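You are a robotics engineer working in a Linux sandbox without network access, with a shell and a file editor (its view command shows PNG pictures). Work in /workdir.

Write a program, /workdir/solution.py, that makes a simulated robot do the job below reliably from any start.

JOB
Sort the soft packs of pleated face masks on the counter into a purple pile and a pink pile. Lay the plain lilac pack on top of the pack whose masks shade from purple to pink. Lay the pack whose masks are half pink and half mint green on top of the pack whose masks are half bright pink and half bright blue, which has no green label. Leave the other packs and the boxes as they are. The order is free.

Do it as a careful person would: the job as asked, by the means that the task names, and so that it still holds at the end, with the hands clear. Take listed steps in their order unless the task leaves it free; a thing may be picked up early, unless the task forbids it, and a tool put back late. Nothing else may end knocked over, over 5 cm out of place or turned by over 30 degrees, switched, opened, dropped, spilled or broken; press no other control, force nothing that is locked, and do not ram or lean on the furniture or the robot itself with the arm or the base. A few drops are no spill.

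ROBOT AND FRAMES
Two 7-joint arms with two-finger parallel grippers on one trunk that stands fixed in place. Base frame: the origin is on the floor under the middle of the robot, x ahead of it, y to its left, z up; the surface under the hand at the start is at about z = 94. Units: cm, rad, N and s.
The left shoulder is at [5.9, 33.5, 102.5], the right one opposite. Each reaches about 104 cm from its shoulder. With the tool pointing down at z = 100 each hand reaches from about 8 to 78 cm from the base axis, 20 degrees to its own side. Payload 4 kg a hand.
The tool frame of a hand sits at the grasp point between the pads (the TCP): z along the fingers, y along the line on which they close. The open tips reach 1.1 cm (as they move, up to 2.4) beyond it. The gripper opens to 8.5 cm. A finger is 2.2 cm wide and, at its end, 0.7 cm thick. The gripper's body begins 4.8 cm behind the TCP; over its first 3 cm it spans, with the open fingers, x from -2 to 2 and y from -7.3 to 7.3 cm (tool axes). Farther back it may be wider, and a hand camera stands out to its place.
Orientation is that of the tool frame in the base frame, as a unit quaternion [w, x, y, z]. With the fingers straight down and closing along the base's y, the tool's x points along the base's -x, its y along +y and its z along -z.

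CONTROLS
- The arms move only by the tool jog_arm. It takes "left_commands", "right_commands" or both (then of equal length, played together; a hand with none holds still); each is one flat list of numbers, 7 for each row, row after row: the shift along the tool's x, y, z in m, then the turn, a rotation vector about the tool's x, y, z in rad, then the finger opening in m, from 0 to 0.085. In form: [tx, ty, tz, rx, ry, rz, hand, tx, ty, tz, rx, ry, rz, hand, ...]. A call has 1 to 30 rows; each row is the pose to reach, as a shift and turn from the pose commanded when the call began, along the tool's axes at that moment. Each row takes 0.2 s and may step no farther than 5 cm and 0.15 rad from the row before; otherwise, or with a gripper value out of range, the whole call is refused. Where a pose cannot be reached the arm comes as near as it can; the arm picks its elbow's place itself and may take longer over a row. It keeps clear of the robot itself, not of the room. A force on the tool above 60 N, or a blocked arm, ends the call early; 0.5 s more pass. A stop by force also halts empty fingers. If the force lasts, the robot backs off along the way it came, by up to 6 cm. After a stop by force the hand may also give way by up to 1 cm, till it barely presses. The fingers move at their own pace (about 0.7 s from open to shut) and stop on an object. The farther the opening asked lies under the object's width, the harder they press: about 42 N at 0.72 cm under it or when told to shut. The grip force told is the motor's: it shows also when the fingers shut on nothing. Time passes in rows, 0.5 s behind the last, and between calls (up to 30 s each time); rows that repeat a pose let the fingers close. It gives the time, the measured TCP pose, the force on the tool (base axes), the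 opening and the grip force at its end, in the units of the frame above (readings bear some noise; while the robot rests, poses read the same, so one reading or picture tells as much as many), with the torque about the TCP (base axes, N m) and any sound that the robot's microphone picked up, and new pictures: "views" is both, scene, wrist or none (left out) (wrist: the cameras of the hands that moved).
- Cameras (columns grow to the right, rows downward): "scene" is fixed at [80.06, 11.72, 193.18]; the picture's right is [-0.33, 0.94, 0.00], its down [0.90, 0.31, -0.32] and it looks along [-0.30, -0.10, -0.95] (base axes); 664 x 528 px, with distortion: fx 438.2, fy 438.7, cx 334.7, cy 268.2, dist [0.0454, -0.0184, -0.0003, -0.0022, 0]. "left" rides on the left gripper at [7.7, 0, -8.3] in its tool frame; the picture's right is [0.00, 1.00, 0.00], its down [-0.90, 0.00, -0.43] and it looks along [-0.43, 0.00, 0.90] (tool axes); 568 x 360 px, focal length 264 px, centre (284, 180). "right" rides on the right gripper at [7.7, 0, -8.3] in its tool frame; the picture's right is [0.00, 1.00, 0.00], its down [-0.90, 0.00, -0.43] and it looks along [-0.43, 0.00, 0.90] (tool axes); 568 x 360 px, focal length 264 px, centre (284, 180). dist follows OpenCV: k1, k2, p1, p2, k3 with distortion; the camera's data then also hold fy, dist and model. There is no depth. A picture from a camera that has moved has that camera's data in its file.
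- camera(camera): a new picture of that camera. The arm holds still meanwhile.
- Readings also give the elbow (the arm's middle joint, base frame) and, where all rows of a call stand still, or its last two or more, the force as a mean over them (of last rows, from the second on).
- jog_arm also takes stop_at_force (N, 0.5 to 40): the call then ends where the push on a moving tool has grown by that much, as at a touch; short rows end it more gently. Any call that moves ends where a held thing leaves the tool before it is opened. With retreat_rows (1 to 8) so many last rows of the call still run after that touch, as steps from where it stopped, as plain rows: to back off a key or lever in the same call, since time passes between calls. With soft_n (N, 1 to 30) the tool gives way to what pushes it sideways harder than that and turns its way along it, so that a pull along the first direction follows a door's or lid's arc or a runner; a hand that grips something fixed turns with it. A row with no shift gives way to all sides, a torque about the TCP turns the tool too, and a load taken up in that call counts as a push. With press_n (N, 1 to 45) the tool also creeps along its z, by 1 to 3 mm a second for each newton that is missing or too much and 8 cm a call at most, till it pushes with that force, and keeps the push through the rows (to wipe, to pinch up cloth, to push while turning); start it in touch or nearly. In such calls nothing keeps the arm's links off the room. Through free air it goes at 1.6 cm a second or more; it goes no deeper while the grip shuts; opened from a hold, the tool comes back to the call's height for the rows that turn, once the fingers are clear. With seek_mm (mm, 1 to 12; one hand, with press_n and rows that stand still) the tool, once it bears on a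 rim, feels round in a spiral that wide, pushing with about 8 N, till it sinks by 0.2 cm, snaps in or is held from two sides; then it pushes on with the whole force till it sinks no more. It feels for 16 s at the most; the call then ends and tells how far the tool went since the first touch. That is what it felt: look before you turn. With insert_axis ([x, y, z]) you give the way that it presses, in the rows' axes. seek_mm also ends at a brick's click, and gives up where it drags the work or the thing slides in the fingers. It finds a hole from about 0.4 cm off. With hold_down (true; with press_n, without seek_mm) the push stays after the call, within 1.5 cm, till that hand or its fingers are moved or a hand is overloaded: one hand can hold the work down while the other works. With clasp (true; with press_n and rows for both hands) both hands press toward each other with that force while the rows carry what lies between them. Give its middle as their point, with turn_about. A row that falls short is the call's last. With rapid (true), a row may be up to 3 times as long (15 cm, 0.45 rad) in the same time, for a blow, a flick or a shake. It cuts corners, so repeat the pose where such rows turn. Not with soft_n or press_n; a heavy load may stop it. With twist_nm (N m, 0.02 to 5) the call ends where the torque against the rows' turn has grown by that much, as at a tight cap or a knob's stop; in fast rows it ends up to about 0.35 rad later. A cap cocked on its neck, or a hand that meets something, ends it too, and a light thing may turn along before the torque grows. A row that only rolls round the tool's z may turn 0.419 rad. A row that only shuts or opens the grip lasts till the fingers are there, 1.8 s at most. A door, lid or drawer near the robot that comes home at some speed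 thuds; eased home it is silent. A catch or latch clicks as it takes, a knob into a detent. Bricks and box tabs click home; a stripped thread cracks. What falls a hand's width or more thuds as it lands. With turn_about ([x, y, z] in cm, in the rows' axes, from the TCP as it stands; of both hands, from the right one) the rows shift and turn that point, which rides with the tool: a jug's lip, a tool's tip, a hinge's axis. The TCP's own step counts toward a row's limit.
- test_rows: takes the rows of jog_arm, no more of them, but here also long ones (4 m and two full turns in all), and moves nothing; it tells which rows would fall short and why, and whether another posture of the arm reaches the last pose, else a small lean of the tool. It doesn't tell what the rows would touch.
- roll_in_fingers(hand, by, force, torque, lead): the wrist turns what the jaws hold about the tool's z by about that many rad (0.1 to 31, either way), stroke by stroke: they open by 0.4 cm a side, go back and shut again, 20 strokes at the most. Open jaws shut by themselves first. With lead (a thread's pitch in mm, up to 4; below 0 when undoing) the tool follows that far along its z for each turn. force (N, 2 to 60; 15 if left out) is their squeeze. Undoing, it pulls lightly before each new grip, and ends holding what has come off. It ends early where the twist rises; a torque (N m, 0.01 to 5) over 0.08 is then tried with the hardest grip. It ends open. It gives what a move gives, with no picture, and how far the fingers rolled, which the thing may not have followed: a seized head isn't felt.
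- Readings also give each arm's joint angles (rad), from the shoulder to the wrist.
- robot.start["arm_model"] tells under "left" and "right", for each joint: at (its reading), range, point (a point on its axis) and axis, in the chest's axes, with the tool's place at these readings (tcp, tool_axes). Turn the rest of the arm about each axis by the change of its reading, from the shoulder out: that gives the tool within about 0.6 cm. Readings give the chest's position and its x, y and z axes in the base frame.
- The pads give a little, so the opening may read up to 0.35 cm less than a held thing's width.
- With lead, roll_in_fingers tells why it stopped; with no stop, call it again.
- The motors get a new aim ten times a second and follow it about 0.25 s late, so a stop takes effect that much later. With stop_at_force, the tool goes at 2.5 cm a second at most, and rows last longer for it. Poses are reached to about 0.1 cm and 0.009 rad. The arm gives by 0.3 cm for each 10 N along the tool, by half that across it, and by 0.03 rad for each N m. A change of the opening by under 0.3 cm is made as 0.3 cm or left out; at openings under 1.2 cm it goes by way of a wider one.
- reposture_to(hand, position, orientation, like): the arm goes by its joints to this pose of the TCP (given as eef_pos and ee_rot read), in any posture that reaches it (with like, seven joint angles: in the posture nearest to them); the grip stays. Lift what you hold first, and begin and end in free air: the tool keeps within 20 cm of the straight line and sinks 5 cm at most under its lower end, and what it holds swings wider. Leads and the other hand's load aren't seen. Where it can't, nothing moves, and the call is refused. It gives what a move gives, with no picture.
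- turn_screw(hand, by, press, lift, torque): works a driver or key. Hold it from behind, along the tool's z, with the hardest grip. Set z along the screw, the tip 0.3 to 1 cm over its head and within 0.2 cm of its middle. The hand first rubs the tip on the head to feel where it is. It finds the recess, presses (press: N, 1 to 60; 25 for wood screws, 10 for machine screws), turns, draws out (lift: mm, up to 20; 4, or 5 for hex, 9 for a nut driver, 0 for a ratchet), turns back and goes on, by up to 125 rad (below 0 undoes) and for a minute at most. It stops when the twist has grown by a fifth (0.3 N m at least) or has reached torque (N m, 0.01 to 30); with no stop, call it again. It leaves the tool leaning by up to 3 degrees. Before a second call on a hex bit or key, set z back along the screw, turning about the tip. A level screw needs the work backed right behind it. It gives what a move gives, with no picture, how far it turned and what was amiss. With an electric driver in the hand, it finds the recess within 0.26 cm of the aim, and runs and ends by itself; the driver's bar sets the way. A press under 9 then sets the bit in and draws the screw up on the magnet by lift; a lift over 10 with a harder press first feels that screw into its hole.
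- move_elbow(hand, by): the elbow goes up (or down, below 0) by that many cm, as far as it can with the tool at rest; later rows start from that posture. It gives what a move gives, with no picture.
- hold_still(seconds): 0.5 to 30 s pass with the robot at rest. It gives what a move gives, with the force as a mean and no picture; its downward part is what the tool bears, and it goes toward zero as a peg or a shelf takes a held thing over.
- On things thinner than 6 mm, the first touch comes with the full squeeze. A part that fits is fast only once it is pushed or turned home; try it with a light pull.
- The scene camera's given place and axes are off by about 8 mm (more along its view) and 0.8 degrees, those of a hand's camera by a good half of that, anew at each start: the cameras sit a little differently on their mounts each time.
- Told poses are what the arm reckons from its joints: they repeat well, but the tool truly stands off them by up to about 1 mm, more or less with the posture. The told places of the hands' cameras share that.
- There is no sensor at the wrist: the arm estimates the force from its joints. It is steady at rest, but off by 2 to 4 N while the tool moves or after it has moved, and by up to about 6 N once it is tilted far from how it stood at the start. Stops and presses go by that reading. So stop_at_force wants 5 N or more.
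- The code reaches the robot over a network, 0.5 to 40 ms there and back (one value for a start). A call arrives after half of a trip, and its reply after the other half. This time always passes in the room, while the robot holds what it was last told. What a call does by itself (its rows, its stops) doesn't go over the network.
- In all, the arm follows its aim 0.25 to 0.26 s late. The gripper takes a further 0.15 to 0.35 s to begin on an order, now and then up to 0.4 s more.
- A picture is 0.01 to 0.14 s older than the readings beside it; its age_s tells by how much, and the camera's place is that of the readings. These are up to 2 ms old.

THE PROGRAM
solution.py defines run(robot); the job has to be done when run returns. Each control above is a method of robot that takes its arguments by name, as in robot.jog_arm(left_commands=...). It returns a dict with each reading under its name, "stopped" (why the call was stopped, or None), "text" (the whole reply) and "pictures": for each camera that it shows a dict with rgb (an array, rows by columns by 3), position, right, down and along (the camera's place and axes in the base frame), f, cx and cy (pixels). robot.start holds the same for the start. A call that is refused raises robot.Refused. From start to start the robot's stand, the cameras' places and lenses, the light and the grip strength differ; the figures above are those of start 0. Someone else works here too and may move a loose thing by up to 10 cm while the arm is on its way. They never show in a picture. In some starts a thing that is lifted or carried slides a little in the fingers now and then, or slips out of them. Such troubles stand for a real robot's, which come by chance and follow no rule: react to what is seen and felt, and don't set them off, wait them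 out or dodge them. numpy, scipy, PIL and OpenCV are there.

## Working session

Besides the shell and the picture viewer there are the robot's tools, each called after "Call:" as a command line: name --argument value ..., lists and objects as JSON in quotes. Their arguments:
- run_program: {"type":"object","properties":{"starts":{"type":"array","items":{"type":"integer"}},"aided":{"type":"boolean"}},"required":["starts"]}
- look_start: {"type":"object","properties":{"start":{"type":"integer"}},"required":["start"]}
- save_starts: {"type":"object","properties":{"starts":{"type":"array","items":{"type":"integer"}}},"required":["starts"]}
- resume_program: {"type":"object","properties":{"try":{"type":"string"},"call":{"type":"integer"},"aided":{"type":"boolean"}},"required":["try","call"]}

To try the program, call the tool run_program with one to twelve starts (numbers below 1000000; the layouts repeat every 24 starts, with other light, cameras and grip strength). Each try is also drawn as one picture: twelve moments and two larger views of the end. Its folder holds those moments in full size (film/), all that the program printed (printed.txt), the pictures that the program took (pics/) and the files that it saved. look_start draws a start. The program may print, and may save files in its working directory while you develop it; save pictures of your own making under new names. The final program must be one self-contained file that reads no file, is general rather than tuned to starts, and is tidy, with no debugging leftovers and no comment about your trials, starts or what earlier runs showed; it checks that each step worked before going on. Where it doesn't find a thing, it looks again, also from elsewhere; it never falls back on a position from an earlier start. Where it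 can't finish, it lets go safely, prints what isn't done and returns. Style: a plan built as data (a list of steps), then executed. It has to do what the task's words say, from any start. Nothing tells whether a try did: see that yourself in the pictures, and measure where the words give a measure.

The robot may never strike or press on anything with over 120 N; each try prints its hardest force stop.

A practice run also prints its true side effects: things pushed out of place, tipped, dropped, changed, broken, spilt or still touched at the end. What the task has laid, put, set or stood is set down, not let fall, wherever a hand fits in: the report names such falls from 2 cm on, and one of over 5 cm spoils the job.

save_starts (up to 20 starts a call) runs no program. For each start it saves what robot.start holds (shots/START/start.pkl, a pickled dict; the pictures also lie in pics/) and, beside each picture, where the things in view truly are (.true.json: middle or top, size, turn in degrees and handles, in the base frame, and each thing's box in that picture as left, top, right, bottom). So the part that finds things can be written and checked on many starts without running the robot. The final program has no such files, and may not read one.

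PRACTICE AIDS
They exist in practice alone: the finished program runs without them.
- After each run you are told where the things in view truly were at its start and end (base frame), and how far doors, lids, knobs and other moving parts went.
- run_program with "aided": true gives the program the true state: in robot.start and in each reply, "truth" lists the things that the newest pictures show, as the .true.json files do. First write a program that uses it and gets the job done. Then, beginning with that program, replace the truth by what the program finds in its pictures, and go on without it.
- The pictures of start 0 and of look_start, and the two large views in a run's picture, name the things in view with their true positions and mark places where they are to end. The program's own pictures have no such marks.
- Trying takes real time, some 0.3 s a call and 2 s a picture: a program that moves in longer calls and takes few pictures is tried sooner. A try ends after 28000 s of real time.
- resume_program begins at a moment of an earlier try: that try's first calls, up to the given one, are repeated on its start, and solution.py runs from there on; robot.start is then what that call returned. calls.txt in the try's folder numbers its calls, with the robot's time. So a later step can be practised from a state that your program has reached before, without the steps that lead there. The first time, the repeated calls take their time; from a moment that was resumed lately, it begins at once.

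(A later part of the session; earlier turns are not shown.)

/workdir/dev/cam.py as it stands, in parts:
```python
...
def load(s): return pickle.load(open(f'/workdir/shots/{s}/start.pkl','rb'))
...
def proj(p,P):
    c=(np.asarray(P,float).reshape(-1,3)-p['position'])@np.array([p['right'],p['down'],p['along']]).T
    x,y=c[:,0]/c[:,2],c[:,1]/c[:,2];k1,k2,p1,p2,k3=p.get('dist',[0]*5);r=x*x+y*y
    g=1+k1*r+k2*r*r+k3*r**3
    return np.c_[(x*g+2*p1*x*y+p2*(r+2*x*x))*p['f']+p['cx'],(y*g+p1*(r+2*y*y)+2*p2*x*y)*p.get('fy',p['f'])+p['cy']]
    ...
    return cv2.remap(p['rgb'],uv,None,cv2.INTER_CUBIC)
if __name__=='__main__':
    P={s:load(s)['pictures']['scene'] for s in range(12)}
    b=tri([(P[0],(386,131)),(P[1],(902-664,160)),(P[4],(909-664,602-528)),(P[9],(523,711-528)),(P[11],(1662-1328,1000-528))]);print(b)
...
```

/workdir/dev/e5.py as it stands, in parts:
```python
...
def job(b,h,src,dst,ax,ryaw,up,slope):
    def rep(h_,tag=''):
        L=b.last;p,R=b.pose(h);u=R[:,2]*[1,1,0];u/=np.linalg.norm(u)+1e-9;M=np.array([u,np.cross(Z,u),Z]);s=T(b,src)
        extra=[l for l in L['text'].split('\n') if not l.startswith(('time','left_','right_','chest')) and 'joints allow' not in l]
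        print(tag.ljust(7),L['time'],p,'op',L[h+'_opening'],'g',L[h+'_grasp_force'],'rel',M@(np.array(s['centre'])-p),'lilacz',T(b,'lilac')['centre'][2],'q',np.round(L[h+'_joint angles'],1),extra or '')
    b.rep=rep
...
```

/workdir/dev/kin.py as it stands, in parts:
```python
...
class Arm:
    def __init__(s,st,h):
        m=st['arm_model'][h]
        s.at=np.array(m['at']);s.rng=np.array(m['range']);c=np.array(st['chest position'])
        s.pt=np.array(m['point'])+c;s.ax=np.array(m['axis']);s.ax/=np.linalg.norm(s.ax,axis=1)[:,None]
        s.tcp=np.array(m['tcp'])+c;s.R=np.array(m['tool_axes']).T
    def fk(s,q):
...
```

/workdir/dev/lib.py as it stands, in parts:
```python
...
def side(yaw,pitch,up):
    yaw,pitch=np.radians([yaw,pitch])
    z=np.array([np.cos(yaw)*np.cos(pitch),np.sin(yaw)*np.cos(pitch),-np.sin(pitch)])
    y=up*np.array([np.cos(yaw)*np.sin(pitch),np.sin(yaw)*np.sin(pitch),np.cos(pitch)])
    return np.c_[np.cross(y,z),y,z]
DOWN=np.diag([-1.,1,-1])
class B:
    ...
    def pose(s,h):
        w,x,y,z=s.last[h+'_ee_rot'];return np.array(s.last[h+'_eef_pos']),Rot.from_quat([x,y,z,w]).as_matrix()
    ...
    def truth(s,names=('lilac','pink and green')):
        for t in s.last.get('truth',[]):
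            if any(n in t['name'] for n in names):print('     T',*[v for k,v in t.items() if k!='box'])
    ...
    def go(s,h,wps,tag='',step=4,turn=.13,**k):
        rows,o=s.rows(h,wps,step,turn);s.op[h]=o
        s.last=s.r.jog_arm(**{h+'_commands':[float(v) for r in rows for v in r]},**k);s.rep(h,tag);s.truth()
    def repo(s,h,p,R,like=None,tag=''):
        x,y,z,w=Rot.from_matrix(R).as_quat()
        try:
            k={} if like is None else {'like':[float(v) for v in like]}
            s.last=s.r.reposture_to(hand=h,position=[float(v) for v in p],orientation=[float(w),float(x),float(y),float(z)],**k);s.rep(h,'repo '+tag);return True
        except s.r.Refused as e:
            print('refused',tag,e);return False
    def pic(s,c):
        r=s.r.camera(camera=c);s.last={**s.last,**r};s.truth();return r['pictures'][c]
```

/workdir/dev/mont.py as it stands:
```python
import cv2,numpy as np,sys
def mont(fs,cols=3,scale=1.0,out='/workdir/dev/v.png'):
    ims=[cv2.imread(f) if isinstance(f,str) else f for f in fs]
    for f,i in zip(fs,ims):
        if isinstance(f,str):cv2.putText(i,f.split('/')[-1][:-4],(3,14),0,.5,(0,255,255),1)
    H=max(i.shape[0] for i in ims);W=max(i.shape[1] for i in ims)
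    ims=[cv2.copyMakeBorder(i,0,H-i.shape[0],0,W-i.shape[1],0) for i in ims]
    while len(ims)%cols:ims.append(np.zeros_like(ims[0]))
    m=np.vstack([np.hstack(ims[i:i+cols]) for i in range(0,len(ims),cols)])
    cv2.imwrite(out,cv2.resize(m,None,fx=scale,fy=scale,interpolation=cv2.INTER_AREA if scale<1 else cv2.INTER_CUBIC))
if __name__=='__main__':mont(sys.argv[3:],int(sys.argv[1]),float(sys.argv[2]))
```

View /workdir/dev/v.png

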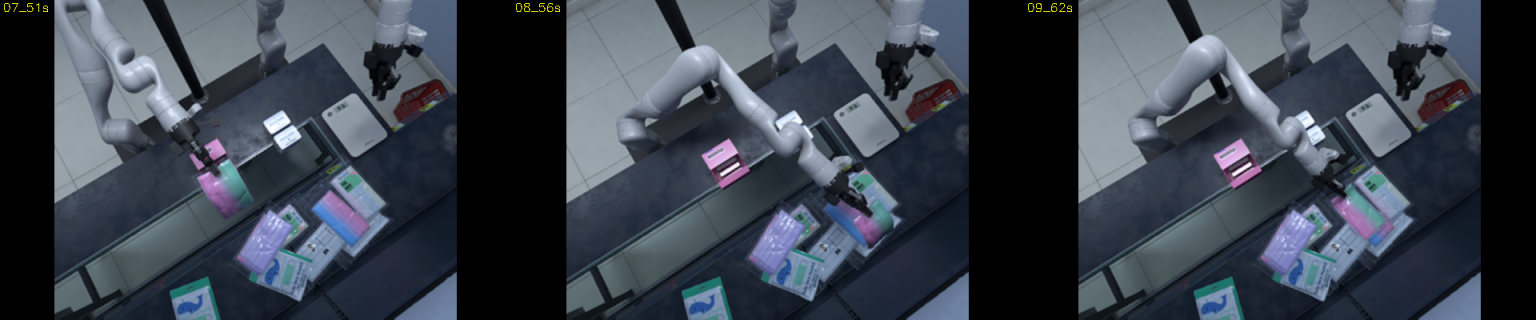

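```bash
cd /workdir; cat > dev/tex.py <<'E'
import sys;sys.path.insert(0,'dev')
from cam import *
OFF=[(0,0),(-5,-5),(5,-5),(0,-5)]
PK={'lilac':([40,22,101.8],0),'pg':([40.1,-6,100.6],0),'pp':([71.6,-4.8,97.0],113),'pb':([78.2,21.3,96.8],191),'gl':([74.4,32.8,95.7],185),'white':([85.8,6.5,95.8],103)}
def patch(p,c,a,k=5):
    u=np.array([np.cos(np.radians(a)),np.sin(np.radians(a)),0]);v=np.cross([0,0,1],u)
    A,B=np.meshgrid(np.arange(14,-14,-1/k),np.arange(8,-8,-1/k),indexing='ij')
    uv=proj(p,c+A[...,None]*u+B[...,None]*v).reshape(A.shape+(2,)).astype(np.float32)
    return cv2.remap(p['rgb'],uv,None,cv2.INTER_LINEAR)
if __name__=='__main__':
    rows=[]
    S=list(range(16,40))
    P={s:load(s)['pictures'] for s in S}
    for n,(c,a) in PK.items():
        rows.append(np.hstack([patch(P[s]['scene'],np.array(c)+np.r_[OFF[s%4],0],a) for s in S]))
    for n,cam in(('lilac','left'),('pg','right')):
        c,a=PK[n];rows.append(np.hstack([patch(P[s][cam],np.array(c)+np.r_[OFF[s%4],0],a) for s in S]))
    cv2.imwrite('dev/v.png',np.vstack(rows)[...,::-1])
    print([round(P[s]['scene']['f']) for s in S],[round(P[s]['left']['f']) for s in S],P[16]['scene']['rgb'].shape,P[17]['left']['rgb'].shape)
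E
python3 dev/tex.py
```

```text
[451, 505, 452, 446, 469, 445, 515, 675, 589, 491, 462, 454, 453, 451, 452, 497, 442, 440, 566, 443, 706, 496, 441, 450] [264, 264, 264, 264, 264, 264, 264, 264, 264, 264, 264, 264, 264, 264, 264, 264, 264, 264, 264, 264, 264, 264, 264, 264] (528, 664, 3) (360, 568, 3)
```

View /workdir/dev/v.png

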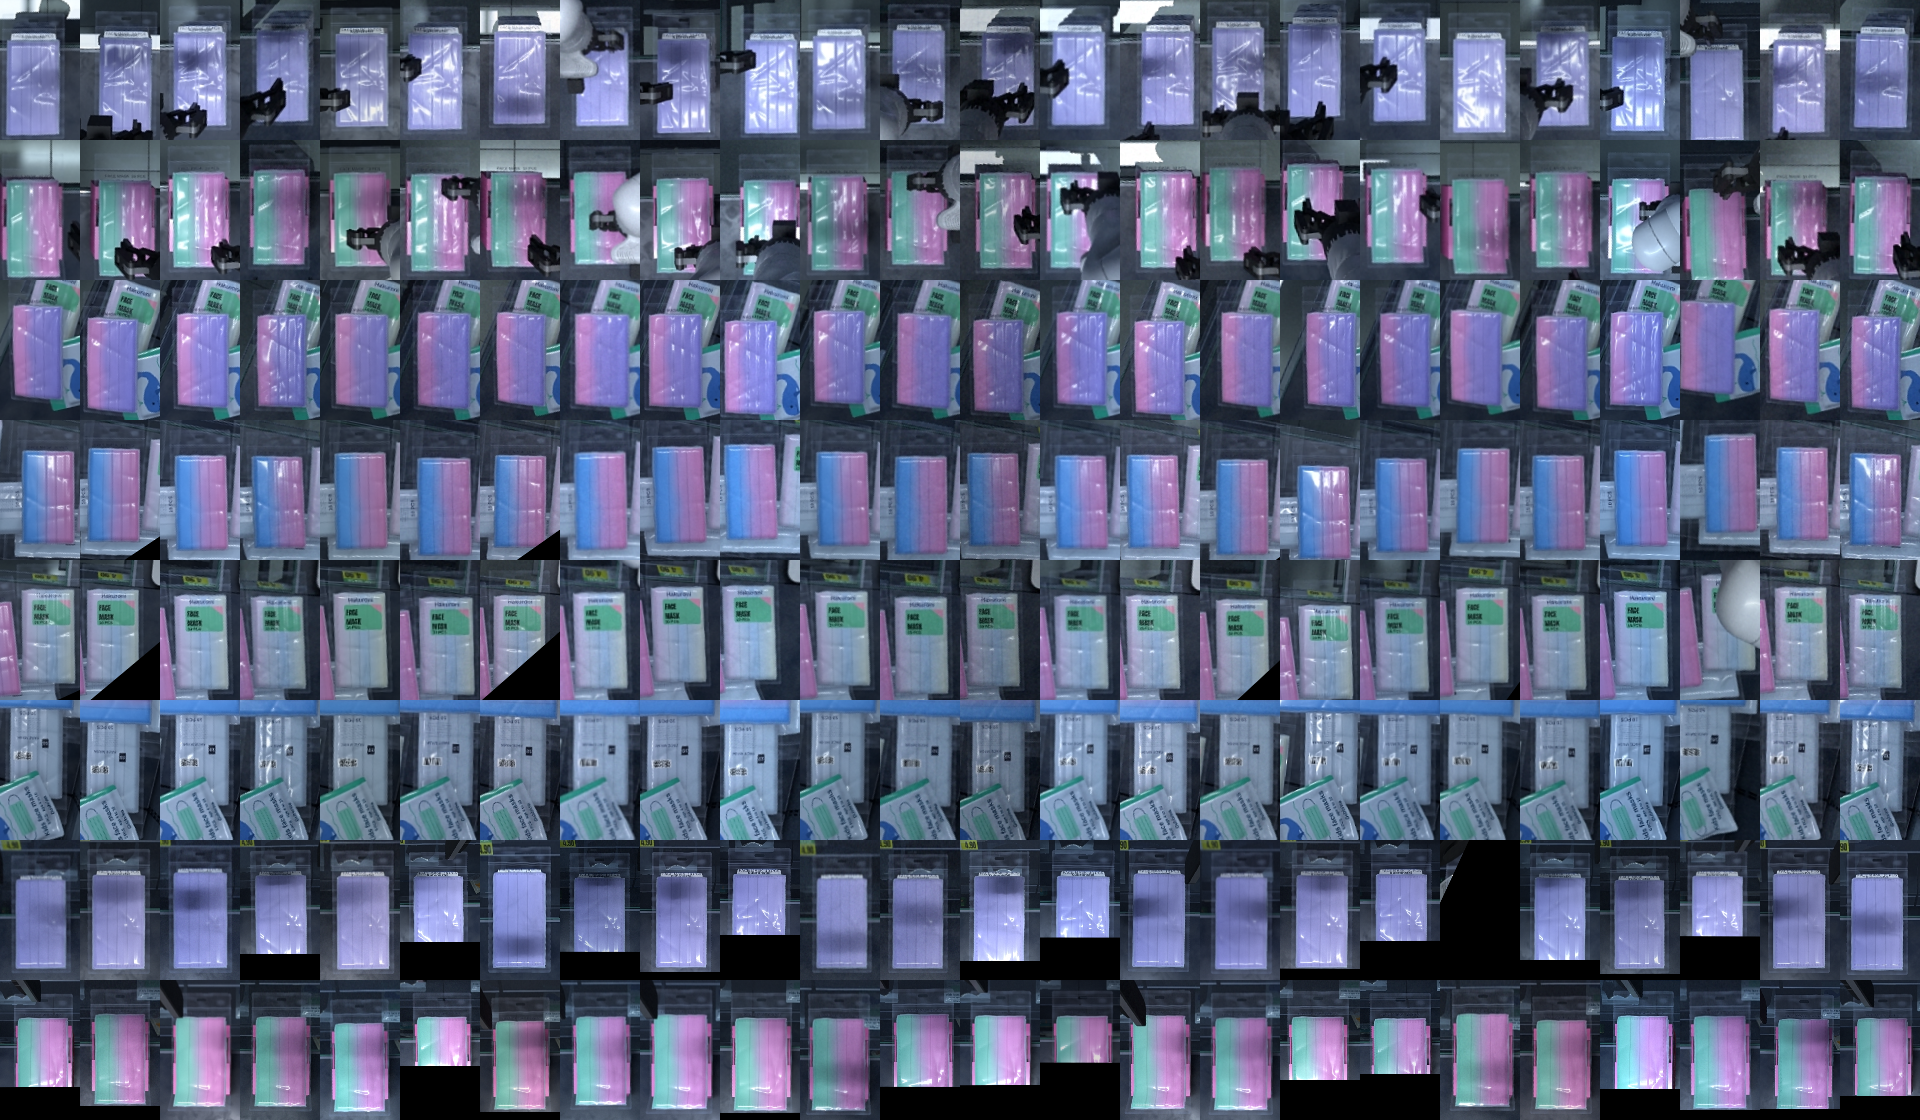

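```bash
cd /workdir; cat > dev/e6.py <<'E'
def T(b,n): 
    return [t for t in b.last['truth'] if t['name'].startswith(n)][0]
def hv(a): return np.array([np.cos(np.radians(a)),np.sin(np.radians(a)),0])
Z=np.array([0,0,1.])
def drape(b,h,t,ax,up,p1=20,p2=35):
    u=hv(ax);R1=side(ax,p1,up);R2=side(ax,p2,up)
    F=t+12.5*u
    b.go(h,[(F-9*u+25*Z,R1,0)],step=2.5,turn=.1,tag='over');b.pic('right')
    b.go(h,[(F-9*u+19*Z,R1,0)],step=1,tag='touch')
    end=t-9*u+Z*1.5-2.4*R2[:,2]
    b.go(h,[(F-15*u+14*Z,R1,0),(F-19.5*u+9*Z,side(ax,(p1+p2)/2,up),0),(end+.7*u+3*Z,R2,0),(end,R2,0)],step=1.3,tag='down')
    b.go(h,[(end+.7*R2[:,1],R2,3.5)]*4,step=1,tag='open')
    b.go(h,[(end+.7*R2[:,1]-5*u,R2,3.5),(end-7*u+12*Z,R2,3.5)],step=1,tag='out');b.pic('right')
def pinch(b,h,up,inset,op,pitch):
    s=T(b,'lilac');c=np.array(s['centre'])
    if 'corners' in s:
        C=np.array(s['corners']);C=C[np.argsort(-C[:,1])];e=C[:2].mean(0);d=C[2:].mean(0)-e;ax=np.degrees(np.arctan2(d[1],d[0]))
    else:
        ax=s['yaw']+90
        if hv(ax)[1]>0:ax-=180
        e=c-12.5*hv(ax)
    u=hv(ax);R=side(ax,pitch,up);p=e+inset*u;p[2]=97.2
    b.go(h,[(p+12*Z,R,op),(p+2*Z,R,op)],tag='above')
    b.go(h,[(p-2*Z,R,op)],stop_at_force=6,step=.4,tag='touch')
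    p=b.pose(h)[0]
    b.go(h,[(p,R,op)]*2+[(p,R,0)]*7,press_n=6,tag='pinch');b.pic('right')
    p=b.pose(h)[0]
    b.go(h,[(p+8*Z+u,R,0),(p+16*Z+5*u,side(ax,70,up),0),(p+24*Z+12*u,side(ax,55,up),0)],step=1.5,tag='lift');b.pic('right')
def run(robot):
    b=B(robot);b.truth=lambda:B.truth(b,('lilac',));b.op['left']=0
    b.go('right',[([36,-35,125],DOWN,None)])
    b.repo('right',[40,-22,116],side(5,30,-1));b.pic('right')
    t=np.array([56,-8,94.5])
    b.go('left',[([56,15,125],side(-60,20,1),0)])
    drape(b,'left',t,-90,1)
    pinch(b,'left',1,2.2,6,86)
    drape(b,'left',t,-90,1,45,55)
    pinch(b,'left',1,4.5,4.5,90)
    drape(b,'left',t,-90,1,45,60)
E
cat dev/lib.py dev/e6.py > solution.py
```

```text
(no output)
```

Call:
resume_program --try "008_start0" --call 10 --aided true

```text
start 0: the program crashed; ended at 56 s after 13 calls; force stops 0; side effects: none; picture: runs/009_start0/film.png
truly, at the start (base frame, cm): lilac mask pack middle [40.0, 22.0, 101.3], turned -90.0 degrees; purple and pink mask pack middle [71.6, -4.8, 96.2], turned 23.0 degrees; pink and green mask pack middle [40.1, -6.0, 100.5], turned -90.0 degrees; pink and blue mask pack middle [78.2, 21.3, 96.0], turned 101.0 degrees; soap box middle [38.5, 22.0, 99.1], turned -90.0 degrees; soap box middle [45.5, 22.0, 99.1], turned -90.0 degrees; soap box middle [38.5, 22.0, 95.7], turned -90.0 degrees; soap box middle [45.5, 22.0, 95.7], turned -90.0 degrees; pink sweets box middle [38.5, -6.0, 96.7], turned 0.0 degrees; berry chew bar middle [38.0, -6.0, 95.2], turned -1.0 degrees; berry chew bar middle [40.5, -6.0, 95.2], turned 0.0 degrees; berry chew bar middle [43.0, -6.0, 95.2], turned 1.0 degrees; kitchen scale tare button middle [45.9, 42.5, 95.9], slid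 to -0.0 (shut 0.0, open 0.2); kitchen scale middle [54.5, 48.0, 94.9], turned -90.0 degrees; green-label mask pack middle [74.4, 32.8, 95.2], turned 95.0 degrees; green-label mask pack middle [72.0, 3.0, 95.5], turned 6.0 degrees
truly, at the end (base frame, cm): lilac mask pack middle [55.4, -10.2, 97.3]; purple and pink mask pack middle [71.6, -4.8, 96.2], turned 23.0 degrees; pink and green mask pack middle [39.1, -7.6, 100.5], turned -74.0 degrees; pink and blue mask pack middle [78.2, 21.3, 96.0], turned 101.0 degrees; green-label mask pack middle [72.0, 3.0, 95.5], turned 6.0 degrees; berry chew bar middle [43.0, -6.0, 95.2], turned 1.0 degrees; soap box middle [45.5, 22.0, 99.1], turned -90.0 degrees; berry chew bar middle [40.5, -6.0, 95.2], turned 0.0 degrees; pink sweets box middle [38.5, -6.0, 96.7], turned 0.0 degrees; soap box middle [45.5, 22.0, 95.7], turned -90.0 degrees; berry chew bar middle [38.0, -6.0, 95.2], turned -1.0 degrees; soap box middle [38.5, 22.0, 99.1], turned -90.0 degrees; kids mask pack middle [83.2, -6.2, 96.4], turned 128.0 degrees; white mask pack middle [85.8, 6.5, 95.3], turned -167.0 degrees; green-label mask pack middle [74.4, 32.8, 95.2], turned 95.0 degrees; white mask pack middle [87.1, 23.7, 95.8], turned -170.0 degrees
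truly, parts that move: kitchen scale tare button slides from 0 (shut) to 2 (open) mm: -0 at the start, -0 to -0 on the way, -0 at the end
 [[62.7, -12.8, 113.5], [49.1, -12.9, 98.4], [48.5, -17.2, 94.4], [60.9, -18.2, 94.1]] 114.1
down t 49.1 left [56.01, 2.99, 97.35] F [-0.7, -2.3, 1.9] op 0.15 g 36.2 q [2.59, -0.969, 2.018, 1.632, 2.985, -0.689, 3.051] el [36.0, 49.79, 126.8]  
     T lilac mask pack [55.1, -9.1, 96.4] [[62.7, 1.6, 96.3], [51.9, 3.5, 98.7], [48.5, -18.9, 101.1], [59.7, -21.1, 96.9]] 101.2
open t 50.5 left [56.07, 2.53, 97.95] F [-1.0, -0.9, 2.6] op 3.48 g 0.2 q [2.608, -0.956, 2.021, 1.611, 2.986, -0.712, 3.033] el [36.0, 49.09, 127.2]  
     T lilac mask pack [55.5, -10.1, 97.5] [[62.4, 1.6, 95.7], [51.3, 2.9, 99.6], [49.3, -20.9, 101.9], [60.2, -22.4, 96.3]] 102.1
out t 54.6 left [55.95, 9.93, 109.44] F [0.8, -2.0, 2.4] op 3.48 g 0.1 q [2.424, -0.808, 1.904, 1.464, 2.958, -1.035, 2.953] el [29.49, 51.68, 132.0]  
     T lilac mask pack [55.4, -10.2, 97.3] [[62.4, 1.5, 95.8], [51.2, 2.8, 99.6], [48.6, -21.6, 100.7], [59.6, -23.1, 95.3]] 101.3
     T lilac mask pack [55.4, -10.2, 97.3] [[62.4, 1.5, 95.8], [51.2, 2.8, 99.6], [48.6, -21.6, 100.7], [59.6, -23.1, 95.3]] 101.3
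above t 56.1 left [56.17, 4.32, 109.22] F [-0.7, -0.3, 0.6] op 6.0 g 0.0 q [3.06, -0.588, 2.501, 1.112, 3.058, -1.347, 2.777] el [29.11, 33.19, 137.69]  
     | left hand out of reach, approached as far as the arm can: row 5 (row 5: joint 1, 5 at its end (1 is at the shoulder); short by 1.6 cm and 0.14 rad)
     T lilac mask pack [55.4, -10.2, 97.3] [[62.4, 1.5, 95.8], [51.2, 2.8, 99.6], [48.6, -21.6, 100.7], [59.6, -23.1, 95.3]] 101.3
Traceback (most recent call last):
  File "solution.py", line 81, in run
    pinch(b,'left',1,2.2,6,86)
    ~~~~~^^^^^^^^^^^^^^^^^^^^^
  File "solution.py", line 69, in pinch
    b.go(h,[(p-2*Z,R,op)],stop_at_force=6,step=.4,tag='touch')
    ~~~~^^^^^^^^^^^^^^^^^^^^^^^^^^^^^^^^^^^^^^^^^^^^^^^^^^^^^^
  File "solution.py", line 36, in go
    s.last=s.r.jog_arm(**{h+'_commands':[float(v) for r in rows for v in r]},**k);s.rep(h,tag);s.truth()
           ~~~~~~~~~~~^^^^^^^^^^^^^^^^^^^^^^^^^^^^^^^^^^^^^^^^^^^^^^^^^^^^^^^^^^^
Refused: commands must be a list of 7 to 210 entries
```

```bash
cd /workdir; d=$(ls -d runs/*|tail -1); uniq $d/printed.txt | sed 's/mask pack//; s/ q \[.*\]//' | cut -c1-200; python3 dev/mont.py 4 .75 $(ls $d/pics/*right.png | sort | tail -10)
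```

```text
 t 22.4 right [36.02, -34.91, 125.05] F [-0.6, 0.0, -1.0] op 8.51 g 0.0  
     T lilac  [52.4, 22.8, 115.2] [[55.8, 17.0, 103.2], [53.8, 29.3, 103.1], [45.4, 27.7, 125.0], [47.0, 16.8, 124.9]] 125.2
repo  t 37.5 right [40.02, -21.95, 116.03] F [1.6, 1.9, 0.3] op 8.51 g 0.1  
     T lilac  [52.5, 23.3, 114.9] [[55.8, 17.4, 102.8], [53.8, 29.7, 102.7], [46.0, 28.1, 125.1], [47.7, 17.4, 125.0]] 125.4
 t 38.8 left [49.01, 19.96, 124.79] F [-2.6, -1.3, -0.4] op 0.11 g 36.2  
     | left hand out of reach, approached as far as the arm can: row 3 (row 3: joint 7 at its end (1 is at the shoulder); short by 0.5 cm and 0.052 rad)
     T lilac  [55.3, 19.0, 114.9] [[58.4, 23.8, 102.3], [49.5, 26.1, 124.5], [48.8, 15.5, 125.4], [58.1, 11.3, 103.7]] 125.6
over t 42.7 left [55.98, -11.59, 119.56] F [-1.8, -0.6, 0.8] op 0.15 g 36.0  
     T lilac  [56.0, -18.1, 109.4] [[62.5, -11.7, 119.3], [51.6, -11.4, 119.7], [48.9, -21.5, 97.9], [61.3, -22.0, 97.1]] 120.0
     T lilac  [56.0, -18.2, 109.4] [[62.5, -11.7, 119.3], [51.6, -11.4, 119.7], [48.9, -21.8, 98.0], [61.3, -22.1, 97.1]] 120.0
touch t 44.6 left [55.95, -11.53, 113.49] F [-1.3, -1.0, 1.1] op 0.15 g 35.8  
     T lilac  [55.7, -14.9, 103.3] [[62.7, -12.8, 113.5], [49.1, -12.9, 98.4], [48.5, -17.2, 94.4], [60.9, -18.2, 94.1]] 114.1
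down t 49.1 left [56.01, 2.99, 97.35] F [-0.7, -2.3, 1.9] op 0.15 g 36.2  
     T lilac  [55.1, -9.1, 96.4] [[62.7, 1.6, 96.3], [51.9, 3.5, 98.7], [48.5, -18.9, 101.1], [59.7, -21.1, 96.9]] 101.2
open t 50.5 left [56.07, 2.53, 97.95] F [-1.0, -0.9, 2.6] op 3.48 g 0.2  
     T lilac  [55.5, -10.1, 97.5] [[62.4, 1.6, 95.7], [51.3, 2.9, 99.6], [49.3, -20.9, 101.9], [60.2, -22.4, 96.3]] 102.1
out t 54.6 left [55.95, 9.93, 109.44] F [0.8, -2.0, 2.4] op 3.48 g 0.1  
     T lilac  [55.4, -10.2, 97.3] [[62.4, 1.5, 95.8], [51.2, 2.8, 99.6], [48.6, -21.6, 100.7], [59.6, -23.1, 95.3]] 101.3
above t 56.1 left [56.17, 4.32, 109.22] F [-0.7, -0.3, 0.6] op 6.0 g 0.0  
     | left hand out of reach, approached as far as the arm can: row 5 (row 5: joint 1, 5 at its end (1 is at the shoulder); short by 1.6 cm and 0.14 rad)
     T lilac  [55.4, -10.2, 97.3] [[62.4, 1.5, 95.8], [51.2, 2.8, 99.6], [48.6, -21.6, 100.7], [59.6, -23.1, 95.3]] 101.3
Traceback (most recent call last):
  File "solution.py", line 81, in run
    pinch(b,'left',1,2.2,6,86)
    ~~~~~^^^^^^^^^^^^^^^^^^^^^
  File "solution.py", line 69, in pinch
    b.go(h,[(p-2*Z,R,op)],stop_at_force=6,step=.4,tag='touch')
    ~~~~^^^^^^^^^^^^^^^^^^^^^^^^^^^^^^^^^^^^^^^^^^^^^^^^^^^^^^
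  File "solution.py", line 36, in go
    s.last=s.r.jog_arm(**{h+'_commands':[float(v) for r in rows for v in r]},**k);s.rep(h,tag);s.truth()
           ~~~~~~~~~~~^^^^^^^^^^^^^^^^^^^^^^^^^^^^^^^^^^^^^^^^^^^^^^^^^^^^^^^^^^^
Refused: commands must be a list of 7 to 210 entries
```

View /workdir/dev/v.png

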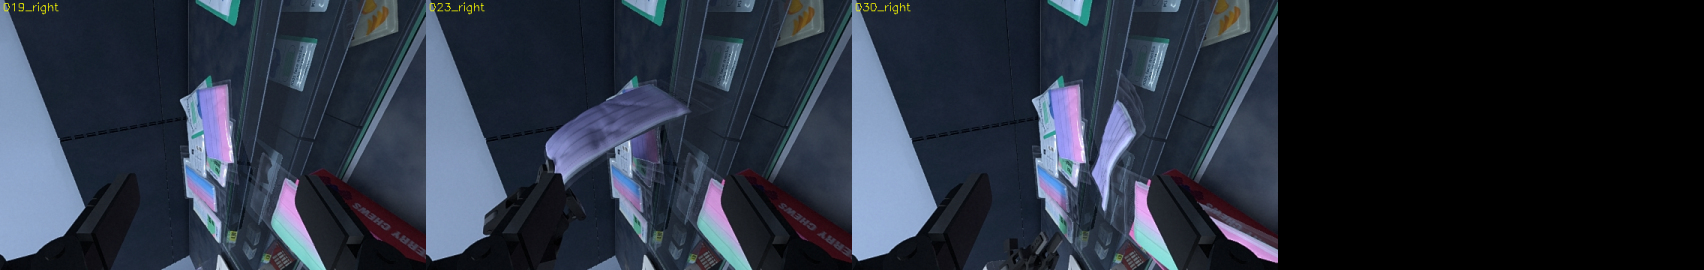

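```bash
cd /workdir; cat > dev/p1_head.py <<'E'
"""Sorts soft packs of face masks into a purple pile and a pink pile.

A pack is found by its colours, pinched at one end, lifted till it hangs and draped
over the pack below, far end first. Lengths are in cm, in the base frame.
"""
from collections import namedtuple

import cv2
import numpy as np
from scipy.spatial.transform import Rotation

UP = np.array([0.0, 0.0, 1.0])
COUNTER_Z = 94.0


class Trouble(Exception):
    """A step did not work."""


def heading(yaw):
    """The level unit vector at yaw degrees from the base's x."""
    return np.array([np.cos(np.radians(yaw)), np.sin(np.radians(yaw)), 0.0])


def wrap(degrees, period=360.0):
    return (degrees + period / 2) % period - period / 2


E
cat > dev/p2_arm.py <<'E'
# ---------------------------------------------------------------------------- arms

SIDE = {"left": 1, "right": -1}
MAST = np.array([-3.4, 0.0])    # the robot's own mast, between the shoulders
WIDE_OPEN = 8.5
HALF_ROLL = np.diag([-1.0, -1.0, 1.0])
MAX_ROWS = 30

Pose = namedtuple("Pose", "point axes opening")


def tool_axes(yaw, pitch):
    """Fingers point along yaw and pitch degrees downward, one above the other."""
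    cos, sin = np.cos(np.radians(pitch)), np.sin(np.radians(pitch))
    along = cos * heading(yaw) - sin * UP
    closing = sin * heading(yaw) + cos * UP
    return np.column_stack([np.cross(closing, along), closing, along])


def tip_reach(opening):
    """How far the fingertips stand out beyond the TCP."""
    return 2.4 - 1.3 * (opening / WIDE_OPEN) ** 2


def tips_at(point, yaw, pitch, opening=0.0):
    """The pose that puts the middle between the fingertips at a point."""
    axes = tool_axes(yaw, pitch)
    return Pose(point - tip_reach(opening) * axes[:, 2], axes, opening)


def rolled(path):
    """The same path with the two fingers swapped."""
    return [pose._replace(axes=pose.axes @ HALF_ROLL) for pose in path]


def between(first, last, step, turn):
    """Evenly spaced poses after the first, up to the last."""
    spin = Rotation.from_matrix(first.axes.T @ last.axes).as_rotvec()
    shift, grip = last.point - first.point, last.opening - first.opening
    count = int(np.ceil(max(np.linalg.norm(shift) / step, np.linalg.norm(spin) / turn, 1)))
    return [Pose(first.point + part * shift,
                 first.axes @ Rotation.from_rotvec(part * spin).as_matrix(),
                 first.opening + part * grip)
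            for part in np.arange(1, count + 1) / count]


class Kinematics:
    """One arm's joints; every method works on many postures at once."""

    TURN_WEIGHT = 30.0

    def __init__(self, model, chest, chest_axes):
        self.rest = np.array(model["at"])
        self.low, self.high = np.array(model["range"]).T
        self.points = np.array(model["point"]) @ chest_axes + chest
        axes = np.array(model["axis"]) @ chest_axes
        self.axes = axes / np.linalg.norm(axes, axis=1, keepdims=True)
        self.tcp = np.array(model["tcp"]) @ chest_axes + chest
        self.tool = (np.array(model["tool_axes"]) @ chest_axes).T

    def forward(self, angles):
        """The TCP, the tool's axes, and a point on and the way of each joint's axis."""
        turn = np.tile(np.eye(3), (len(angles), 1, 1))
        shift = np.zeros((len(angles), 3))
        points, axes = [], []
        for point, axis, change in zip(self.points, self.axes, (angles - self.rest).T):
            points.append(turn @ point + shift)
            axes.append(turn @ axis)
            turn = turn @ Rotation.from_rotvec(change[:, None] * axis).as_matrix()
            shift = points[-1] - turn @ point
        return turn @ self.tcp + shift, turn @ self.tool, np.stack(points, 1), np.stack(axes, 1)

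    def solve(self, angles, point, tool, rounds):
        """Goes toward a pose by the least change of the joints; also gives what is missing."""
        for done in range(rounds + 1):
            tcp, now, points, axes = self.forward(angles)
            spin = Rotation.from_matrix(tool @ now.transpose(0, 2, 1)).as_rotvec()
            error = np.hstack([point - tcp, self.TURN_WEIGHT * spin])
            if done == rounds:
                return angles, np.linalg.norm(error, axis=1)
            slopes = np.dstack([np.cross(axes, tcp[:, None] - points), self.TURN_WEIGHT * axes])
            damped = slopes.transpose(0, 2, 1) @ slopes + 4 * np.eye(6)
            change = (slopes @ np.linalg.solve(damped, error[..., None]))[..., 0]
            change /= np.maximum(1, np.abs(change).max(1, keepdims=True) / 0.5)
            angles = np.clip(angles + change, self.low, self.high)

    def spine(self, angles):
        """Points along the middle of the arm, from the shoulder to the TCP."""
        tcp, _, points, _ = self.forward(angles)
        knots = [points[:, 1], points[:, 3], points[:, 5], tcp]
        return np.stack([a + part * (b - a) for a, b in zip(knots, knots[1:])
                         for part in np.linspace(0, 1, 5)], 1)

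    def room(self, angles, other_spine):
        """The least margin, in cm, to joint ends, the mast, the counter and the other arm."""
        spine = self.spine(angles)
        joints = np.minimum(angles - self.low, self.high - angles)
        joints[:, 3] *= 2.5
        apart = np.linalg.norm(spine[:, :, None] - other_spine, axis=3)
        return np.minimum.reduce([
            12 * joints.min(1),
            np.linalg.norm(spine[..., :2] - MAST, axis=2).min(1) - 9,
            np.linalg.norm(spine[:, 4, :2] - MAST, axis=1) - 16,
            spine[:, 4:10, 2].min(1) - (COUNTER_Z + 14),
            apart.min((1, 2)) - 17])


class Arm:
    """Moves one arm along poses in the base frame."""

    SEEDS = 40
    AMPLE_ROOM = 4.0

    def __init__(self, rig, name):
        self.rig, self.name = rig, name
        start = rig.readings
        self.joints = Kinematics(start["arm_model"][name], np.array(start["chest position"]),
                                 np.array(start["chest axes"]))
        self.opening = min(self.reading("opening"), WIDE_OPEN)

    def reading(self, what):
        return self.rig.readings[f"{self.name}_{what}"]

    @property
    def other(self):
        return next(arm for arm in self.rig.arms if arm is not self)

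    @property
    def angles(self):
        return np.array([self.reading("joint angles")])

    @property
    def pose(self):
        w, x, y, z = self.reading("ee_rot")
        axes = Rotation.from_quat([x, y, z, w]).as_matrix()
        return Pose(np.array(self.reading("eef_pos")), axes, self.opening)

    def _room_along(self, angles, points, tools):
        """The least room of each posture on its way through its own row of poses."""
        other = self.other.joints.spine(self.other.angles)[0]
        least = self.joints.room(angles, other)
        for leg in range(1, points.shape[1]):
            shift = points[:, leg] - points[:, leg - 1]
            spin = Rotation.from_matrix(
                tools[:, leg - 1].transpose(0, 2, 1) @ tools[:, leg]).as_rotvec()
            count = int(max(np.abs(shift).max() / 4, np.abs(spin).max() / 0.2)) + 1
            for part in np.arange(1, count + 1) / count:
                tool = tools[:, leg - 1] @ Rotation.from_rotvec(part * spin).as_matrix()
                angles, miss = self.joints.solve(angles, points[:, leg - 1] + part * shift, tool, 2)
                least = np.minimum(least, np.where(miss < 0.5, self.joints.room(angles, other), -1))
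        return least

    def can_follow(self, path):
        """Whether the path can be run from the present posture."""
        path = [self.pose] + path
        points = np.array([[pose.point for pose in path]])
        tools = np.array([[pose.axes for pose in path]])
        return self._room_along(self.angles, points, tools)[0] > 0.3

    def choose(self, paths, costs):
        """The merit and number of the best of equally long paths, and the posture to begin it in."""
        which = np.repeat(np.arange(len(paths)), self.SEEDS * max(1, 8 // len(paths)))
        points = np.array([[pose.point for pose in path] for path in paths])[which]
        tools = np.array([[pose.axes for pose in path] for path in paths])[which]
        seeds = 0.8 * self.rig.random.uniform(self.joints.low, self.joints.high, (len(which), 7))
        seeds[::2] = (seeds[::2] + 3 * self.angles) / 4
        angles, miss = self.joints.solve(seeds, points[:, 0], tools[:, 0], 25)
        found = np.flatnonzero(miss < 0.2)
        if not len(found):
            return None
        room = self._room_along(angles[found], points[found], tools[found])
        travel = np.abs(angles[found] - self.angles).max(1)
        merit = np.minimum(room, self.AMPLE_ROOM) - np.array(costs)[which[found]] - 0.3 * travel
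        merit[room < 0.5] = -np.inf
        best = merit.argmax()
        if room[best] < 0.5:
            return None
        return merit[best], which[found[best]], angles[found[best]]

    def reposture(self, pose, angles):
        """Goes by the joints to a pose in free air."""
        x, y, z, w = Rotation.from_matrix(pose.axes).as_quat().tolist()
        self.rig.call("reposture_to", hand=self.name, position=pose.point.tolist(),
                      orientation=[w, x, y, z], like=angles.tolist())
        self._check_arrival(pose)

    def follow(self, path, step=3.0, turn=0.12, **options):
        """Runs straight from pose to pose, by at most step cm and turn rad a row."""
        poses = [self.pose]
        for pose in path:
            poses += between(poses[-1], pose, step, turn)
        for first in range(1, len(poses), MAX_ROWS):
            piece = poses[first:first + MAX_ROWS]
            self.jog(piece, **options)
            self._check_arrival(piece[-1])

    def jog(self, poses, **options):
        """Sends one row for each pose; gives why the call was stopped, if it was."""
        base, rows = self.pose, []
        for pose in poses:
            rows += (base.axes.T @ (pose.point - base.point) / 100).tolist()
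            rows += Rotation.from_matrix(base.axes.T @ pose.axes).as_rotvec().tolist()
            rows.append(float(np.clip(pose.opening / 100, 0, 0.085)))
        self.rig.call("jog_arm", **{f"{self.name}_commands": rows}, **options)
        self.opening = poses[-1].opening
        return self.rig.readings["stopped"]

    def _check_arrival(self, pose):
        if self.rig.readings["stopped"]:
            raise Trouble(f"the {self.name} arm stopped: {self.rig.readings['stopped']}")
        if np.linalg.norm(self.pose.point - pose.point) > 1.2:
            raise Trouble(f"the {self.name} arm fell short of its aim")


class Rig:
    """The robot with its latest readings."""

    def __init__(self, robot):
        self.robot = robot
        self.readings = dict(robot.start)
        self.random = np.random.default_rng(0)
        self.arms = [Arm(self, name) for name in SIDE]

    def call(self, control, **arguments):
        try:
            self.readings.update(getattr(self.robot, control)(**arguments))
        except self.robot.Refused as refusal:
            raise Trouble(f"{control} was refused: {refusal}") from refusal

    def picture(self, camera):
        self.call("camera", camera=camera)
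        return self.readings["pictures"][camera]


E
cat > dev/dbg.py <<'E'

np.set_printoptions(precision=1,suppress=True,linewidth=170)
import pickle,time
LOG=[]
_call=Rig.call
def _dbg_call(self,control,**a):
    _call(self,control,**a);L=self.readings
    LOG.append({k:v for k,v in L.items() if k not in('pictures','arm_model')}|{'control':control,'pic':L['pictures'][a['camera']] if control=='camera' else None,'cam':a.get('camera')})
    with open('log.pkl','ab') as f:pickle.dump(LOG[-1],f)
    if control=='camera':return
    h=a.get('hand') or ('left' if 'left_commands' in a else 'right')
    extra=[l for l in L['text'].split('\n') if not l.startswith(('time','left_','right_','chest')) and 'joints allow' not in l]
    with open('trace.txt','a') as f:print(len(LOG),control[:4],L['time'],h,np.array(L[h+'_eef_pos']),'op',L[h+'_opening'],'F',L[h+'_wrist_force'],'q',np.array(L[h+'_joint angles']),*extra,L['stopped'] or '',file=f)
    if extra or L['stopped']:print('!!',len(LOG),L['time'],extra,L['stopped'])
Rig.call=_dbg_call
def T(rig,n):
    return ([t for t in rig.readings.get('truth',[]) if t['name'].startswith(n)] or [{}])[0]
def show(rig,n,tag=''):
    print(tag,rig.readings['time'],*[v for k,v in T(rig,n).items() if k not in('box',)])
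E
cat > dev/t1.py <<'E'
import sys,time;sys.path.insert(0,'dev')
exec(open('dev/p1_head.py').read()+open('dev/p2_arm.py').read())
from cam import load
np.set_printoptions(precision=2,suppress=True,linewidth=170)
OFF=[(0,0),(-5,-5),(5,-5),(0,-5)]
class R: pass
def lower_at(p,yaw,pitch,o,D):
    A=tool_axes(yaw,pitch);return Pose(p+o/2*A[:,1]+(D-tip_reach(o))*A[:,2],A,o)
for s in range(4):
    r=R();r.start=load(s);rig=Rig(r);o=np.r_[OFF[s%4],0]
    for a in rig.arms:
        sg=SIDE[a.name];P=[Pose(np.array([44,40*sg,128.]),tool_axes(-20*sg,55),8.5)]
        if sg<0:P=rolled(P)
        m=a.choose([P],[0]);print(s,a.name,'lookout',round(m[0],2),m[2],'from',a.angles[0]);rig.readings[a.name+'_joint angles']=m[2]
    for a,E,t,ax in((rig.arms[0],[27.5,22,101.2],[71.6,-4.8,97.3],-67),(rig.arms[1],[27.7,-6,100.8],[78.2,21.3,96.6],11)):
        E=E+o;t=t+o;paths=[];costs=[];lab=[];t0=time.time()
        for pitch in(35,40,45,50,55):
            for sk in(-20,-10,0,10,20):
                u=heading(0);w=heading(ax)
                p=[lower_at(E-4*u+17*UP,sk,pitch,6.5,3.6),lower_at(E-4*u,sk,pitch,6.5,3.6),lower_at(E,sk,pitch,6.5,3.6),lower_at(E+u+2.5*UP,sk,pitch,0,3.6),tips_at(E+8*u+13*UP,sk,pitch),tips_at(E+20*u+24*UP,sk,20),tips_at(t+2*w+22*UP,ax+sk,20),tips_at(t-8.5*w+UP,ax+sk,35),tips_at(t-15*w+UP,ax+sk,35),tips_at(t-15*w+20*UP,ax+sk,35)]
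                for ro in(0,1):paths.append(rolled(p) if ro else p);costs.append((pitch-35)*.1+abs(sk)*.06);lab.append((pitch,sk,ro))
        m=a.choose(paths,costs);print('   ',a.name,round(m[0],2),lab[m[1]],'cost',costs[m[1]],m[2],round(time.time()-t0,1),'s')
E
python3 dev/t1.py
```

```text
0 left lookout 3.05 [-0.61 -0.12 -0.04  1.4   2.66 -1.47  2.43] from [-0.12  0.15 -0.52  1.31  0.07  1.71  2.75]
0 right lookout 3.12 [-1.9  -0.24 -0.94  1.38 -0.78  1.67 -0.44] from [ 0.61  0.17 -0.04  1.14  0.01  1.83  2.5 ]
    left 0.69 (45, 20, 1) cost 2.2 [ 0.49 -0.46 -0.54  1.93  0.54  1.43  0.19] 1.6 s
    right 1.57 (45, 10, 0) cost 1.6 [ 0.73 -0.22 -0.64  1.84  0.63  1.23  0.23] 1.7 s
1 left lookout 3.11 [-1.91 -0.24 -0.94  1.38 -0.79  1.68 -0.43] from [ 0.53  0.11 -0.07  1.21  0.01  1.82  2.54]
1 right lookout 3.11 [-1.98 -0.27 -0.96  1.38 -0.83  1.71 -0.4 ] from [0.57 0.08 0.01 1.26 0.   1.8  2.58]
    left 2.31 (35, 10, 1) cost 0.6 [ 0.35 -0.59 -0.86  1.96  0.5   1.36  0.17] 1.6 s
    right 1.57 (45, 10, 0) cost 1.6 [ 0.78 -0.39 -0.62  1.91  0.52  1.29  0.27] 1.8 s
2 left lookout 3.08 [-1.91 -0.24 -0.94  1.38 -0.79  1.68 -0.43] from [ 0.49  0.02 -0.03  1.33  0.    1.79  2.62]
2 right lookout 3.12 [-1.91 -0.24 -0.94  1.38 -0.79  1.67 -0.44] from [ 0.62  0.15 -0.01  1.27  0.    1.72  2.51]
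    left 1.82 (40, 10, 0) cost 1.1 [ 0.93 -0.29 -0.33  1.96 -2.36 -1.38  0.02] 1.8 s
    right 3.37 (35, 0, 0) cost 0.0 [ 0.2  -0.4  -0.85  1.97  0.63  1.02  0.26] 1.9 s
3 left lookout 3.09 [-0.61 -0.12 -0.04  1.4   2.66 -1.47  2.43] from [-0.02  0.21 -0.51  1.39  0.1   1.57  2.66]
3 right lookout 3.1 [-1.91 -0.24 -0.94  1.38 -0.79  1.68 -0.43] from [ 0.58  0.1   0.    1.23 -0.    1.81  2.56]
    left 1.72 (35, 10, 1) cost 0.6 [ 0.3  -0.53 -0.79  1.99  0.57  1.24  0.21] 1.7 s
    right 2.8 (40, 0, 0) cost 0.5 [ 0.41 -0.38 -0.81  1.91  0.58  1.21  0.21] 1.7 s
```

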